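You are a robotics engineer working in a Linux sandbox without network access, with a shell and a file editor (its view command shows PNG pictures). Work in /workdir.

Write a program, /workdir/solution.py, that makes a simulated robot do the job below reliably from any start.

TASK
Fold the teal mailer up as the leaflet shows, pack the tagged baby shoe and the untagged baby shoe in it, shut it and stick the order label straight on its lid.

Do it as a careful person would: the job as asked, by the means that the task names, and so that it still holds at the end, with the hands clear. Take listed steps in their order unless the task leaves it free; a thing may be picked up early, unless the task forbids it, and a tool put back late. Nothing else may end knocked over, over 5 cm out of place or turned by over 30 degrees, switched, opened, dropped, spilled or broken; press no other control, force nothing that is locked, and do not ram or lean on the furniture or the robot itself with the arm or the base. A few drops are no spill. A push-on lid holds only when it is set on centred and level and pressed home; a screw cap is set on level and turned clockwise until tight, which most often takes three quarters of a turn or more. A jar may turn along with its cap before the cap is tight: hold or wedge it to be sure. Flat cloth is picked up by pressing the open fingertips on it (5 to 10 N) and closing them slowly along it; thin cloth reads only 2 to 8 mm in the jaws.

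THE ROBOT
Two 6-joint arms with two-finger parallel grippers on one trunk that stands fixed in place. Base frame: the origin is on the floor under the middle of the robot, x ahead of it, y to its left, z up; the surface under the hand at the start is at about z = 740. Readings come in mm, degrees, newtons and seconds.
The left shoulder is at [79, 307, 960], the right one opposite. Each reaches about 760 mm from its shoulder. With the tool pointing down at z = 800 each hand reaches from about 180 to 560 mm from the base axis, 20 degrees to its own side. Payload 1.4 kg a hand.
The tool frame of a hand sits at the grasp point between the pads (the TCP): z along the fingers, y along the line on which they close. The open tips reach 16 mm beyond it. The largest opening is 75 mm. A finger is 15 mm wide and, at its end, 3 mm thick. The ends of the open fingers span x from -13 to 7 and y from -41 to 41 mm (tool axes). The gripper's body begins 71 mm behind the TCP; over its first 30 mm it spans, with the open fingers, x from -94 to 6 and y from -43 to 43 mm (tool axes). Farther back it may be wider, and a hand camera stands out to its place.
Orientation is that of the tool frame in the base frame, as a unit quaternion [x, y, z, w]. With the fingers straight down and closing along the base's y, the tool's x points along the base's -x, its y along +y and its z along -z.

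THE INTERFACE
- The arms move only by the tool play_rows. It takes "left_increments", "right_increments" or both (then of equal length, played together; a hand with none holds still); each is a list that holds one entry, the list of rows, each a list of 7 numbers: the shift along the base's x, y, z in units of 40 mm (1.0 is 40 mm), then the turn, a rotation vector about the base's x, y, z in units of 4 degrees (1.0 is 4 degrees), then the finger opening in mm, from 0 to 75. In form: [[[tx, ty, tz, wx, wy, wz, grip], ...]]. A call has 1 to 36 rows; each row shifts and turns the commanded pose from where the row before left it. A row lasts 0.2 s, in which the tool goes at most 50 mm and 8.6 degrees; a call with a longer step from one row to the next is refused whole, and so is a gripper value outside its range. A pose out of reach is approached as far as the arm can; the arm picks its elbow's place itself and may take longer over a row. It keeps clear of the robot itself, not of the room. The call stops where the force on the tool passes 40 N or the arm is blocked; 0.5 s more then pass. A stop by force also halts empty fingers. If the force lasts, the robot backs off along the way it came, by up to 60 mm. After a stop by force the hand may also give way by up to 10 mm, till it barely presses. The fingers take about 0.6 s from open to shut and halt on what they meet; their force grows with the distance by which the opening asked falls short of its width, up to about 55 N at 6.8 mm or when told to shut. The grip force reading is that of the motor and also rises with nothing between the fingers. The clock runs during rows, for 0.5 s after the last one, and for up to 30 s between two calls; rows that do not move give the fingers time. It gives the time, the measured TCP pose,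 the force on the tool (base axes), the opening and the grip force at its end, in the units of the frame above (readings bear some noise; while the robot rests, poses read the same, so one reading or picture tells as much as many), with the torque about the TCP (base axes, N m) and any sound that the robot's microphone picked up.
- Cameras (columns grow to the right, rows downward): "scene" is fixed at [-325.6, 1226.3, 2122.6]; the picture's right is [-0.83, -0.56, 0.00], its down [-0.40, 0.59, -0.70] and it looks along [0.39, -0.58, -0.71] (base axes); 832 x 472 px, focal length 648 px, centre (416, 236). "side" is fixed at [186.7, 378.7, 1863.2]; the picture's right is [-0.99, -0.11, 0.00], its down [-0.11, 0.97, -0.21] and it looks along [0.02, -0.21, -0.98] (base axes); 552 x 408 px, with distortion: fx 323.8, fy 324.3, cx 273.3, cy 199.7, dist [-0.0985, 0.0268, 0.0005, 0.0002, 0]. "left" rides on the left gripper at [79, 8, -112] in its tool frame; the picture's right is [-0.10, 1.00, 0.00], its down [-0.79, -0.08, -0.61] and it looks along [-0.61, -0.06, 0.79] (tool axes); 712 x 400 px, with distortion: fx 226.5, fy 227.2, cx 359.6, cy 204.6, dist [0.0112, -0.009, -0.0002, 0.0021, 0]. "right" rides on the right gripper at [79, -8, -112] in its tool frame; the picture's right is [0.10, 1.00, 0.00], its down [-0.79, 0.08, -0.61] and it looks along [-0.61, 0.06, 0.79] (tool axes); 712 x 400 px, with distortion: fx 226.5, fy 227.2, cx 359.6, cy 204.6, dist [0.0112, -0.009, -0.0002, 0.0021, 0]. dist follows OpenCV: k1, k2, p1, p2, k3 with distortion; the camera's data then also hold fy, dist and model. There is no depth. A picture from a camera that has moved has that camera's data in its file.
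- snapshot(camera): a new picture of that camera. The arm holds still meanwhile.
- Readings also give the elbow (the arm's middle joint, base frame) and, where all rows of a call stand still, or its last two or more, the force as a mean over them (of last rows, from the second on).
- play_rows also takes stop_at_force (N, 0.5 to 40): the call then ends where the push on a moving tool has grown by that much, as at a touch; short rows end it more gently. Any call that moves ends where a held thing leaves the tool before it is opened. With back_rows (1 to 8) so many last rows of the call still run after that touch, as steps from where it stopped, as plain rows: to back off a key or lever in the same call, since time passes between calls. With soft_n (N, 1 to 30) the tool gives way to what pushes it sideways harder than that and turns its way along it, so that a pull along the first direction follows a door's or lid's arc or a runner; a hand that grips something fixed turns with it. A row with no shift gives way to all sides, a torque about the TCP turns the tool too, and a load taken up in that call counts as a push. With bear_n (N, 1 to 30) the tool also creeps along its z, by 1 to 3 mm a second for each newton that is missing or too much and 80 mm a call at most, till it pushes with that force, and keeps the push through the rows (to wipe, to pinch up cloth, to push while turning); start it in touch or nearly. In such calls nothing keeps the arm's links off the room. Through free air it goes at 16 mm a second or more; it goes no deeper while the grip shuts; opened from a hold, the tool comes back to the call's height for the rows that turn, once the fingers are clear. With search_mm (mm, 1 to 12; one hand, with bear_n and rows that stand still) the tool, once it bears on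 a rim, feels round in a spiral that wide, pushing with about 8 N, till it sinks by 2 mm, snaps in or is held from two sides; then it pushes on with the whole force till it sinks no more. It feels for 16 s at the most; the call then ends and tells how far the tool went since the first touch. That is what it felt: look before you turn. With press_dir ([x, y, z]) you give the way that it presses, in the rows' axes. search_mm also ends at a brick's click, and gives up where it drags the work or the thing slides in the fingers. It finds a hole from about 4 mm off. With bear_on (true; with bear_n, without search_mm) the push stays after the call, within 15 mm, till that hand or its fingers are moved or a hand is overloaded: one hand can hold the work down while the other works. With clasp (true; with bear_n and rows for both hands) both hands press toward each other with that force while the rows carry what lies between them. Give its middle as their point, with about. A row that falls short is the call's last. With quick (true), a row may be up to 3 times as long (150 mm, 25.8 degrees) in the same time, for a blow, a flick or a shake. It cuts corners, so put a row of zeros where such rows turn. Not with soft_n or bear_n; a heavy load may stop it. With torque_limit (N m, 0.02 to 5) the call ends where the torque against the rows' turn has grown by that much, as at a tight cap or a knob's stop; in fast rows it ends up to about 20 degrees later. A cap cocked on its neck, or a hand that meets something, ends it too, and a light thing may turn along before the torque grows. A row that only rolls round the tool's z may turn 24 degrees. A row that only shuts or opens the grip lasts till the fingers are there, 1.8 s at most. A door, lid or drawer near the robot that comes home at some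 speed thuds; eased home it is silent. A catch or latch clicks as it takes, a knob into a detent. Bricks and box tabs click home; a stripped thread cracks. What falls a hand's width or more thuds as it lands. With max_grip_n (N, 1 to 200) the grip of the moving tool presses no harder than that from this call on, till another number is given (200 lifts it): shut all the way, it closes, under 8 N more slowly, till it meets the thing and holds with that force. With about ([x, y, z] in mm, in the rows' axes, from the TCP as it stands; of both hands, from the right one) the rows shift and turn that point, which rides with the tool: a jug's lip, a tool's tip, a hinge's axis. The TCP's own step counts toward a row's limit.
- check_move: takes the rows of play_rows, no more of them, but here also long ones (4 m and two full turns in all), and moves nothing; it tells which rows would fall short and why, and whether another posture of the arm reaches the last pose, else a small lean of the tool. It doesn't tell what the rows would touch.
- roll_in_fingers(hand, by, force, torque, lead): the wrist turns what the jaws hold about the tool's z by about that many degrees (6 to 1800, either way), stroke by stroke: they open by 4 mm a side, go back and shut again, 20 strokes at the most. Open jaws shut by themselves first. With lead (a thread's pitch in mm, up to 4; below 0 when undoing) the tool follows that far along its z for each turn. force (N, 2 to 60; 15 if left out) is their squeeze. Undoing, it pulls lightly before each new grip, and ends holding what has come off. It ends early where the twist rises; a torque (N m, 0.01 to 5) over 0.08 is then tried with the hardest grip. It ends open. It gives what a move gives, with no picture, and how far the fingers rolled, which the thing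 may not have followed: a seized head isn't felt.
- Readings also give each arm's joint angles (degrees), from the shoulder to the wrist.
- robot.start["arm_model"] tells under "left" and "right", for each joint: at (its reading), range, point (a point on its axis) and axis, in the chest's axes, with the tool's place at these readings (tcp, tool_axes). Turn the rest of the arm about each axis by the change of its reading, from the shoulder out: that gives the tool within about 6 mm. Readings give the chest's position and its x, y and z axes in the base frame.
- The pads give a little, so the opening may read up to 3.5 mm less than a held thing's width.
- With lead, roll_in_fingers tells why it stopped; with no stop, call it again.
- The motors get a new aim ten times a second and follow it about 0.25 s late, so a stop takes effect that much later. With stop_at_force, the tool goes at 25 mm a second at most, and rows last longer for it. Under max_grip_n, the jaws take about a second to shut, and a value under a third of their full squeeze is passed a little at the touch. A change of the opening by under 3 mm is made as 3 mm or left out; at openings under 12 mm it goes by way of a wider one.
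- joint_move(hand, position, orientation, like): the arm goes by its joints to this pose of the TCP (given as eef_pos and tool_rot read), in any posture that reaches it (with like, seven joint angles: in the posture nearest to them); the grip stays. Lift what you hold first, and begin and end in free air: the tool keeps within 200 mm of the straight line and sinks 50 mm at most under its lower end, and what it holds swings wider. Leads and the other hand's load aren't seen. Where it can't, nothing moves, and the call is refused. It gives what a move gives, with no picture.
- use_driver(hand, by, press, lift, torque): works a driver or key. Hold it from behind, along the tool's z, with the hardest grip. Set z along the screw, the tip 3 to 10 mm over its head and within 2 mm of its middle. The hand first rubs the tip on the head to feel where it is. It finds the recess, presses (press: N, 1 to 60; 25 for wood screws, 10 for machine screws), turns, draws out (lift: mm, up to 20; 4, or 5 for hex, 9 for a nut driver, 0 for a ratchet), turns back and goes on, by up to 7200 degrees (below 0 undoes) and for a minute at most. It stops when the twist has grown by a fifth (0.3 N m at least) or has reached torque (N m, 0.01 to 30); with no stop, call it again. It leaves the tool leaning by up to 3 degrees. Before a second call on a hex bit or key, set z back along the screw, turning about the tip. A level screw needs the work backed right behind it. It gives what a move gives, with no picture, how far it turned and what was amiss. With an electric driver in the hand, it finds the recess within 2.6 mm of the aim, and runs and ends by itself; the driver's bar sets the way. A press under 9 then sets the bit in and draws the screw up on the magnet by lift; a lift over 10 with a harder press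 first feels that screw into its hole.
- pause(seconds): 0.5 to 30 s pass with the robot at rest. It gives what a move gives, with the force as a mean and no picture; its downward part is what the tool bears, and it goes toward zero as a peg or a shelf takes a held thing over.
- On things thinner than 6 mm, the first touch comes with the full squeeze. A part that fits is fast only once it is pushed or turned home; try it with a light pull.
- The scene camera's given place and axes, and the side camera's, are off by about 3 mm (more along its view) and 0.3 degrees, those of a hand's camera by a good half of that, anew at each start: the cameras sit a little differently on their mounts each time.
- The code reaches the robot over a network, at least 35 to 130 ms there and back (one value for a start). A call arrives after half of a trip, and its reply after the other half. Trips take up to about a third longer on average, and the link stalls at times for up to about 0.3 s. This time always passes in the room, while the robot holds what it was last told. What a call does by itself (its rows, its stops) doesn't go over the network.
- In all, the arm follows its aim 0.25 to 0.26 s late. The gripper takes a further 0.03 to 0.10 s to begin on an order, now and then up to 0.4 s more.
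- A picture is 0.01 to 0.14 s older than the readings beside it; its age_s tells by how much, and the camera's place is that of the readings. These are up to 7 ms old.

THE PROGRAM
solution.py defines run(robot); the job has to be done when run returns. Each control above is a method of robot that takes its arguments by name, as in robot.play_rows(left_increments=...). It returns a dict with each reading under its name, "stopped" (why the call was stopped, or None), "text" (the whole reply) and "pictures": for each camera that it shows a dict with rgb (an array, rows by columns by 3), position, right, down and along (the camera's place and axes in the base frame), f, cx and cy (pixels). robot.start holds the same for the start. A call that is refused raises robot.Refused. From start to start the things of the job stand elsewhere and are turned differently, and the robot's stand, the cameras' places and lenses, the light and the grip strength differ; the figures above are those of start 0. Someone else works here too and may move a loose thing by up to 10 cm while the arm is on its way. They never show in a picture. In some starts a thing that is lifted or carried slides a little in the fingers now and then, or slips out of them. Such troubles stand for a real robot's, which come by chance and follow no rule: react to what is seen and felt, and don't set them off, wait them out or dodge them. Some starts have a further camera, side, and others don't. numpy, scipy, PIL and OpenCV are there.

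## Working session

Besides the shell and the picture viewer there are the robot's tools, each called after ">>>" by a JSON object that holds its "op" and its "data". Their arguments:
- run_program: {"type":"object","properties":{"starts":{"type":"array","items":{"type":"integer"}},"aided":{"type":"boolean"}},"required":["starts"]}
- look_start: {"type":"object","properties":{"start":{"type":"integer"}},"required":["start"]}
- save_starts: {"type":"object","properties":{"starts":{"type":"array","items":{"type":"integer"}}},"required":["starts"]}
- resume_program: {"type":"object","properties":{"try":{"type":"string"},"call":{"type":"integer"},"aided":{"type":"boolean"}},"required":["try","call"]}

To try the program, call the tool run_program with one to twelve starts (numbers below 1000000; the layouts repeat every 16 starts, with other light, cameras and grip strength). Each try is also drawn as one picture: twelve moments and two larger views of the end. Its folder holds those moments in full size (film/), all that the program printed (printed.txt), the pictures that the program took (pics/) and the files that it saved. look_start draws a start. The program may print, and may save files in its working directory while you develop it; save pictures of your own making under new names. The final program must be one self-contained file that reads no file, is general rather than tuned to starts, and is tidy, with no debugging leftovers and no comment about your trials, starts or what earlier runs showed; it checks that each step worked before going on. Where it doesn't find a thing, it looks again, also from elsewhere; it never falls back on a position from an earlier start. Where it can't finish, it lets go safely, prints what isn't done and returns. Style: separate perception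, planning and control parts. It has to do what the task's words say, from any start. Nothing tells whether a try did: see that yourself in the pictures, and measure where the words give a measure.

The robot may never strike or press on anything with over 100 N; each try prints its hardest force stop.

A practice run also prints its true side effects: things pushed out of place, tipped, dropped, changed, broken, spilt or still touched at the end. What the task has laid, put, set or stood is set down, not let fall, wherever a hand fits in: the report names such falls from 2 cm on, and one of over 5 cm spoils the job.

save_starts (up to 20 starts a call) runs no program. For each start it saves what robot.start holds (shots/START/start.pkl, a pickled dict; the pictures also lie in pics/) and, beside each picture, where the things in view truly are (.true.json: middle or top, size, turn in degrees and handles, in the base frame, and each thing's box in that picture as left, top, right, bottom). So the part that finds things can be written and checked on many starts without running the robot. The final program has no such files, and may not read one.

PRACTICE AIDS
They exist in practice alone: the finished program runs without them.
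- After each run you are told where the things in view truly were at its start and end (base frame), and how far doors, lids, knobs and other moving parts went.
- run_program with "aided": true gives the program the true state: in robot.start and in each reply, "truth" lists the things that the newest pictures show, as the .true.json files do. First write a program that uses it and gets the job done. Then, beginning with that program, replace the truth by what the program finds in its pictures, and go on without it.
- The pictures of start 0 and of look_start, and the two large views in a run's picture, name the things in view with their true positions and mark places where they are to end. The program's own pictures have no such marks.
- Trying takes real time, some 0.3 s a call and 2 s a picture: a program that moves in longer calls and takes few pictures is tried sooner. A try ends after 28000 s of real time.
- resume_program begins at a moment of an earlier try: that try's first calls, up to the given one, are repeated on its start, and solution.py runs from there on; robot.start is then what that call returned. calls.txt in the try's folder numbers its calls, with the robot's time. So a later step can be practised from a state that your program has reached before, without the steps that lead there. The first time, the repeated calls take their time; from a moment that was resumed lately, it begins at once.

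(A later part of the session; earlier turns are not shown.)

```bash
cd /workdir && ls -la && wc -l src/*.py lib2.py dev.py lib.py && cat build.py
```

```text
total 308
drwxr-xr-x 10 agent agent   4096 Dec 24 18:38 .
drwxr-xr-x 22 root  root    4096 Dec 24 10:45 ..
drwxr-xr-x  2 agent agent   4096 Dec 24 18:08 __pycache__
-rw-r--r--  1 agent agent    124 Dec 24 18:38 build.py
-rw-r--r--  1 agent agent  36126 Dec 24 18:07 dev.py
-rw-r--r--  1 agent agent   2455 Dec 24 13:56 dry.py
-rw-r--r--  1 agent agent   1488 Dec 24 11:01 ex.py
-rw-r--r--  1 agent agent   2859 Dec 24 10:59 flat.py
-rw-r--r--  1 agent agent   1835 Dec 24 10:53 kin.py
-rwxr-xr-x  1 agent agent    456 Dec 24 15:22 lg.sh
-rw-r--r--  1 agent agent  29968 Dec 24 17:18 lib.py
-rw-r--r--  1 agent agent 121519 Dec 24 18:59 lib2.py
-rw-r--r--  1 agent agent  29968 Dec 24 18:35 lib_old.py
drwxr-xr-x  2 agent agent   4096 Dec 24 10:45 pics
drwxr-xr-x 74 agent agent   4096 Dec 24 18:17 runs
drwxr-xr-x 18 agent agent   4096 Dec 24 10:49 shots
-rw-r--r--  1 agent agent    954 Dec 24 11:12 show.py
-rw-r--r--  1 agent agent   1145 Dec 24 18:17 solution.py
drwxr-xr-x  2 agent agent   4096 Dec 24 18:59 src
drwxr-xr-x  2 agent agent   4096 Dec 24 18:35 src_old
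drwxr-xr-x  3 agent agent   4096 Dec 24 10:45 start0
drwxr-xr-x  2 agent agent   4096 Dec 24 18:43 tmp
-rw-r--r--  1 agent agent   1852 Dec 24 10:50 util.py
   288 src/a_geometry.py
   120 src/b_mailer.py
   593 src/c_perception.py
   477 src/d_recipes.py
   328 src/d_routes.py
   275 src/e_control.py
   494 src/f_job.py
  2575 lib2.py
   477 dev.py
   681 lib.py
  6308 total
import glob,sys
open('/workdir/lib2.py','w').write(''.join(open(f).read() for f in sorted(glob.glob('/workdir/src/*.py'))))
```

```bash
cd /workdir && cat src/a_geometry.py src/b_mailer.py
```

```text
"""Folds a card mailer, packs two baby shoes in it, shuts it and labels it.

The parts, in order: geometry, models of the things, perception, planning, control, the job.
"""

import copy
import itertools
import re

import cv2
import numpy as np
from scipy.optimize import least_squares
from scipy.spatial.transform import Rotation

# =============================================================================
# Geometry (mm and degrees; poses are 4 x 4 matrices)
# =============================================================================

X, Y, Z = np.eye(3)
HANDS = ("left", "right")
SIDE = {"left": 1, "right": -1}
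OTHER = {"left": "right", "right": "left"}
TABLE_Z = 740.0


class Failed(Exception):
    """A step could not be done."""


def unit(v):
    v = np.asarray(v, float)
    return v / np.linalg.norm(v, axis=-1, keepdims=True)


def cosd(angle):
    return np.cos(np.radians(angle))


def sind(angle):
    return np.sin(np.radians(angle))


def wrap(angle):
    return (angle + 180.0) % 360.0 - 180.0


def pose(rotation=np.eye(3), position=(0, 0, 0)):
    matrix = np.eye(4)
    matrix[:3, :3] = rotation
    matrix[:3, 3] = position
    return matrix


def shift(x=0.0, y=0.0, z=0.0):
    return pose(position=(x, y, z))


def spin(vector):
    """Rotation matrix of a rotation vector in degrees."""
    return cv2.Rodrigues(np.radians(np.asarray(vector, float)))[0]


def spin_vector(rotation):
    return np.degrees(Rotation.from_matrix(rotation).as_rotvec())


def turn(axis, angle, about=(0, 0, 0)):
    rotation = spin(np.asarray(axis, float) * angle)
    return pose(rotation, np.asarray(about) - rotation @ about)


def invert(matrix):
    return pose(matrix[:3, :3].T, -matrix[:3, :3].T @ matrix[:3, 3])


def apply(matrix, points):
    return np.asarray(points, float) @ matrix[:3, :3].T + matrix[:3, 3]


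def planar(x, y, yaw):
    """Frame lying on the table."""
    return shift(x, y, TABLE_Z) @ turn(Z, yaw)


def heading(matrix):
    return np.degrees(np.arctan2(matrix[1, 0], matrix[0, 0]))


def gap(a, b):
    """Distance and angle between two poses."""
    return (np.linalg.norm(a[:3, 3] - b[:3, 3]),
            np.linalg.norm(spin_vector(b[:3, :3] @ a[:3, :3].T)))


def blend(a, b, t):
    rotation = spin(t * spin_vector(b[:3, :3] @ a[:3, :3].T)) @ a[:3, :3]
    return pose(rotation, a[:3, 3] + t * (b[:3, 3] - a[:3, 3]))


def place(rotation, tool_point, target):
    """Tool pose of this rotation that puts a point of the tool on the target."""
    return pose(rotation, np.asarray(target, float) - rotation @ tool_point)


def facing(z, x):
    """Rotation with this z axis and its x axis as near as may be to the given one."""
    z = unit(z)
    x = unit(np.asarray(x, float) - z * (z @ x))
    return np.array([x, np.cross(z, x), z]).T


def rectangle(x0, x1, y0, y1):
    return np.array([[x0, y0], [x1, y0], [x1, y1], [x0, y1]], float)


def raised(points, z=0.0):
    return np.c_[points, np.full(len(points), z)]


class Blocks:
    """Oriented boxes, each given as (frame, lowest corner, highest corner)."""

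    def __init__(self, boxes):
        self.inverses = np.array([invert(frame) for frame, _, _ in boxes])
        self.low, self.high = (np.array([box[k] for box in boxes], float)[:, None] for k in (1, 2))

    def distance(self, points):
        """Distance of each point from the nearest box, negative inside it."""
        local = points @ self.inverses[:, :3, :3].transpose(0, 2, 1) + self.inverses[:, None, :3, 3]
        outside = np.maximum(self.low - local, local - self.high)
        return (np.linalg.norm(np.maximum(outside, 0), axis=2) + np.minimum(outside.max(2), 0)).min(0)

    def clearance(self, spheres):
        return (self.distance(spheres[:, :3]) - spheres[:, 3]).min()


# =============================================================================
# Arm kinematics
# =============================================================================

DOWN = np.diag([-1.0, 1.0, -1.0])
TIP = np.array([0.0, 0.0, 16.0])
JOINT_RANGE = np.array([[-148, 173], [-88, 118], [22, 175], [-88, 88], [2, 178], [-118, 118.0]])
UPPER_ARM = 264.0
FOREARM = np.array([245.0, 0.0, 60.0])
WRIST = 74.0
WRIST_IN_TOOL = np.array([-44.0, 0.0, -166.3])


def arm_root(hand):
    return np.array([60.0, 300.0 * SIDE[hand], 960.0])


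def chain(hand, q):
    """Tool pose, and the places of shoulder, elbow and the two wrist joints."""
    side = SIDE[hand]
    swing = spin(Z * -side * q[0])
    shoulder = arm_root(hand) + swing @ (20.0, 0, 0)
    elbow = shoulder + swing @ spin(Y * q[1]) @ (0, 0, UPPER_ARM)
    wrist = elbow + swing @ spin(Y * (q[1] + q[2] - 90)) @ FOREARM
    pitched = swing @ spin(Y * (q[1] + q[2] + q[3] - 180))
    cross = wrist - pitched @ (0, 0, WRIST)
    rotation = pitched @ spin(X * side * (q[4] - 90)) @ spin(Z * side * q[5]) @ DOWN
    return pose(rotation, cross - rotation @ WRIST_IN_TOOL), np.array([shoulder, elbow, wrist, cross])


def forward(hand, q):
    return chain(hand, q)[0]


def inverse(hand, tool):
    """Joint angles for a tool pose; a pose beyond reach gives a straight elbow."""
    side = SIDE[hand]
    cross = apply(tool, WRIST_IN_TOOL) - arm_root(hand)
    azimuth = np.degrees(np.arctan2(cross[1], cross[0]))
    m = spin(Z * -azimuth) @ tool[:3, :3] @ DOWN
    lean = np.degrees(np.arcsin(np.clip(-m[1, 2], -1, 1)))
    pitch = np.degrees(np.arctan2(m[0, 2], m[2, 2]))
    roll = np.degrees(np.arctan2(m[1, 0], m[1, 1]))
    out = np.hypot(cross[0], cross[1]) - 20 + WRIST * sind(pitch)
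    up = cross[2] + WRIST * cosd(pitch)
    forearm = np.linalg.norm(FOREARM)
    bend = np.arccos(np.clip((out**2 + up**2 - UPPER_ARM**2 - forearm**2) / (2 * UPPER_ARM * forearm), -1, 1))
    shoulder = np.degrees(np.arctan2(out, up)
                          - np.arctan2(forearm * np.sin(bend), UPPER_ARM + forearm * np.cos(bend)))
    elbow = np.degrees(bend + np.arctan2(FOREARM[2], FOREARM[0]))
    return np.array([-side * azimuth, shoulder, elbow, pitch + 180 - shoulder - elbow,
                     90 + side * lean, side * roll])


def joint_torque(hand, q, point, force):
    """Torques (N m) with which the joints make a point of the tool exert a force."""
    tool, (shoulder, elbow, wrist, cross) = chain(hand, q)
    side = SIDE[hand]
    swing = spin(Z * -side * q[0])
    pitched = swing @ spin(Y * (q[1] + q[2] + q[3] - 180))
    axes = np.array([-side * Z, *[swing[:, 1]] * 3, side * pitched[:, 0], -side * tool[:3, 2]])
    levers = apply(tool, point) - np.array([arm_root(hand), shoulder, elbow, wrist, cross, cross])
    return np.cross(axes, levers) @ force / 1000


def joint_margin(q):
    return min((q - JOINT_RANGE[:, 0]).min(), (JOINT_RANGE[:, 1] - q).min())


def gravity_torque(hand, q):
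    """Rough torque (N m) of the arm's own weight on each joint."""
    tool, joints = chain(hand, q)
    swing = spin(Z * -SIDE[hand] * q[0])
    out = joints @ swing[:, 0]
    grip = apply(tool, (-44, 0, -100))
    masses = np.array([1.3, 1.0, 0.5, 1.0])
    places = np.array([out[:2].mean(), out[1:3].mean(), out[3], grip @ swing[:, 0]])
    pitching = [masses[i:] @ (places[i:] - out[i]) for i in range(3)]
    leaning = -SIDE[hand] * (grip - joints[3]) @ swing[:, 1] * cosd(q[1] + q[2] + q[3] - 180)
    return 0.00981 * np.array([0, *pitching, leaning, 0])


def beads(a, b, radius, count):
    """Spheres (x, y, z, radius) along a line."""
    return np.c_[np.linspace(a, b, count), np.broadcast_to(radius, count)]


_FINGER = np.vstack([beads((3, 2, 13), (-3, 11, -60), np.linspace(3, 12, 8), 8),
                     beads((-5, 2, 13), (-74, 11, -60), np.linspace(3, 12, 10), 10),
                     beads((-20, 8, -40), (-35, 8, -40), 9, 2), beads((-20, 11, -60), (-56, 11, -60), 12, 3)])
_BODY = np.vstack([beads((-78, y, -86), (-10, y, -86), 20, 4) for y in (-27, 0, 27)]
                  + [beads((-44, 0, -120), (-44, 0, -175), 33, 3), beads((0, 0, -125), (65, 0, -125), 15, 4),
                     [[88, 0, -124, 24]]])


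FINGERS, PALM, STALK, WRIST_PARTS, LINKS = slice(0, 46), slice(46, 58), slice(61, 66), slice(58, 69), slice(69, None)


def arm_spheres(hand, q, opening):
    """Spheres that cover an arm, from the fingers to the shoulder."""
    tool, (shoulder, elbow, wrist, cross) = chain(hand, q)
    local = np.vstack([(_FINGER + (0, opening / 2, 0, 0)) * (1, sign, 1, 1) for sign in (1, -1)] + [_BODY])
    swing = spin(Z * -SIDE[hand] * q[0])
    ahead = np.cross(swing[:, 1], unit(wrist - cross))
    crook = elbow + swing @ spin(Y * (q[1] + q[2] - 90)) @ (50, 0, FOREARM[2])
    return np.vstack([np.c_[apply(tool, local[:, :3]), local[:, 3]],
                      [[*(cross + reach * ahead), 37] for reach in (45, 72)], [[*wrist, 50]],
                      beads(crook, wrist, 38, 5), beads(elbow, shoulder, 48, 4)])


def clearance(a, b):
    """Smallest gap between two sets of spheres."""
    return (np.linalg.norm(a[:, None, :3] - b[:, :3], axis=2) - a[:, 3:] - b[:, 3]).min()


class ArmModel:
    """Maps motor readings to the true poses of a hand and its camera."""

    PLAY = np.array([0.18, 0.06, 0.03, 0.08, 0.08, 0.08])
    PRIOR = np.array([0.0] * 12 + [0.05, 0.03, 0.25, 0.2])
    SPREAD = np.array([3.0] * 6 + [2.5] * 3 + [0.17] * 3 + [0.1] * 4)

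    def __init__(self, hand, mount):
        self.hand = hand
        self.mount = mount
        self.params = self.PRIOR.copy()
        self.finger_shift = np.zeros(3)

    def joint_error(self, params, torque, lag):
        return params[:6] + np.r_[0, params[12:16], 0] * torque + self.PLAY * np.tanh(lag / 0.2)

    def camera_mount(self, params):
        return pose(spin(params[9:12]) @ self.mount[:3, :3], self.mount[:3, 3] + params[6:9])

    def camera(self, posture, params=None):
        params = self.params if params is None else params
        q, torque, lag = posture
        return forward(self.hand, q + self.joint_error(params, torque, lag)) @ self.camera_mount(params)

    def camera_in_tool(self):
        return shift(*self.finger_shift) @ self.mount

    def tool(self, posture):
        return self.camera(posture) @ invert(self.camera_in_tool())

    def true_joints(self, q):
        return q + self.joint_error(self.params, gravity_torque(self.hand, q), 0.0)

    def joints(self, tool):
        """Motor angles at which the fingers truly take this pose."""
        q = inverse(self.hand, tool @ self.camera_in_tool() @ invert(self.camera_mount(self.params)))
        return q - self.joint_error(self.params, gravity_torque(self.hand, q - self.params[:6]), 0.0)


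# =============================================================================
# The things
# =============================================================================

# The mailer's frame lies at the middle of its base, x to its right, y toward the lid.
CARD = 1.7
WALL_Y, WALL_H = 62.0, 58.1
SIDE_X, TOP_X, INNER_X, INNER_END = 85.9, 143.9, 148.6, 205.5
EAR_X, EAR_END = 83.3, 140.8
LID_Y, TUCK_Y, TUCK_END = 120.1, 241.8, 294.8
WING_X, WING_END = 77.4, 127.5

_FRONT = [(0, -108.8), (4.5, -109.7), (8.2, -112.2), (10.6, -115.8), (11.5, -120.1), (EAR_X, -120.1)]
_EAR = [(EAR_X, 118.9), (117, 116.4), (EAR_END, 103.1), (EAR_END, 64.0)]
_INNER = [(INNER_X, -59.7), (INNER_END, -56.9), (INNER_END, 56.9), (INNER_X, 59.7)]
_WING = [(80, 121.5), (95.6, 129.5), (107.6, 141.3), (118.9, 158.1), (WING_END, 175.3), (WING_END, 220),
         (WING_X, 237.8)]
_TUCK = [(73.4, TUCK_Y), (73.4, 273), (71, 283), (64.4, 290.9), (53, TUCK_END), (0, TUCK_END)]


def mirrored(half):
    """A symmetric outline from its right half, counter-clockwise."""
    half = np.array(half, float)
    return np.vstack([half, (half * (-1, 1))[::-1][half[::-1, 0] > 0]])


BLANK_OUTLINE = mirrored(_FRONT + [(x, -y) for x, y in _EAR] + [(TOP_X, -WALL_Y)] + _INNER + [(TOP_X, WALL_Y)]
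                         + _EAR[::-1] + _WING + _TUCK)


def _panels():
    """Name -> (parent, a point on the crease, the way the flat panel runs from it, corners)."""
    panels = {
        "base": (None, (0, 0), (0, 0), mirrored([(SIDE_X, -WALL_Y), (SIDE_X, WALL_Y)])),
        "front": ("base", (0, -WALL_Y), (0, -1), mirrored(_FRONT + [(EAR_X, -WALL_Y)])),
        "back": ("base", (0, WALL_Y), (0, 1), mirrored([(EAR_X, WALL_Y), (EAR_X, LID_Y)])),
        "lid": ("back", (0, LID_Y), (0, 1), mirrored([(WING_X, LID_Y), (WING_X, TUCK_Y)])),
        "tuck": ("lid", (0, TUCK_Y), (0, 1), mirrored(_TUCK))}
    ear = np.array(_EAR + [(EAR_X, 64.0)])
    halves = {
        "front ear": ("front", EAR_X, (ear * (1, -1))),
        "back ear": ("back", EAR_X, ear[::-1]),
        "outer": ("base", SIDE_X, [(SIDE_X, -WALL_Y), (TOP_X, -WALL_Y), (TOP_X, WALL_Y), (SIDE_X, WALL_Y)]),
        "top": ("outer", TOP_X, [(TOP_X, -60.0), (INNER_X, -59.7), (INNER_X, 59.7), (TOP_X, 60.0)]),
        "inner": ("top", INNER_X, _INNER),
        "wing": ("lid", WING_X, [(WING_X, 121.5)] + _WING)}
    for hand in HANDS:
        sign = -SIDE[hand]
        for name, (parent, x, corners) in halves.items():
            parent = parent if parent in panels else f"{hand} {parent}"
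            panels[f"{hand} {name}"] = (parent, (sign * x, 0), (sign, 0), (np.array(corners) * (sign, 1))[::sign])
    return panels


PANELS = _panels()
PANEL_CORNERS = [raised(panel[3], CARD / 2) for panel in PANELS.values()]


class Mailer:
    """Where the mailer lies and how far each of its creases is folded."""

    def __init__(self, frame, folds=None):
        self.frame = frame
        self.folds = dict.fromkeys(PANELS, 0.0) | (folds or {})

    def with_folds(self, folds):
        return Mailer(self.frame, self.folds | folds)

    def frames(self):
        """For each panel the pose that takes its place in the flat blank to the room."""
        frames = {None: self.frame}
        for name, (parent, crease, run, _) in PANELS.items():
            frames[name] = frames[parent] @ turn((run[1], -run[0], 0), self.folds[name], (*crease, CARD / 2))
        return np.array([frames[name] for name in PANELS])

    def polygons(self):
        return [apply(frame, corners) for frame, corners in zip(self.frames(), PANEL_CORNERS)]

    def boxes(self):
        return [(frame, corners.min(0) - Z, corners.max(0) + Z) for frame, corners in zip(self.frames(), PANEL_CORNERS)]

    def moved_to(self, frame):
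        return Mailer(frame, self.folds)


SHOE_LENGTH, SHOE_WIDTH, SHOE_HEIGHT = 111.0, 41.0, 41.0

# The label's frame lies at its middle, y along its long side, away from the end that overhangs the feeder.
LABEL_WIDTH, LABEL_LENGTH, LABEL_ON_LID = 60.0, 85.0, (19.0, 0.0)
FEEDER_HEIGHT = 75.0
FEEDER_TOP = rectangle(-60, 60, -18, 100)
LEAFLET_LEAN = 25.0


def shoe_box(frame):
    half = np.array([SHOE_LENGTH, SHOE_WIDTH]) / 2
    return frame, (*-half, 0), (*half, SHOE_HEIGHT)


class Room:
    """What stands on the table, and where the table ends; until that is seen, anything may stand anywhere."""

    def __init__(self, outline=None, leaflet_foot=640.0, label=None, shoes=()):
        self.outline, self.leaflet_foot, self.label, self.shoes = outline, leaflet_foot, label, list(shoes)

    def support(self, point):
        """How far a point lies inside the table's edge."""
        return cv2.pointPolygonTest(self.outline, (float(point[0]), float(point[1])), True)

    def fixtures(self):
        leaflet = (shift(self.leaflet_foot, 0, TABLE_Z) @ turn(Y, LEAFLET_LEAN), (0, -900, -50), (300, 900, 380))
        if self.label is None:
            return [leaflet, (shift(z=TABLE_Z), (0, -2000, 0), (2000, 2000, FEEDER_HEIGHT + 20))]
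        return [leaflet, (self.label, (*FEEDER_TOP[0], -FEEDER_HEIGHT), (*FEEDER_TOP[2], 0)),
                (self.label, (-LABEL_WIDTH / 2, -LABEL_LENGTH / 2, -2), (LABEL_WIDTH / 2, 0, 3))]

    def shoe_boxes(self, without=None):
        return [shoe_box(frame) for frame in self.shoes if frame is not without]
```

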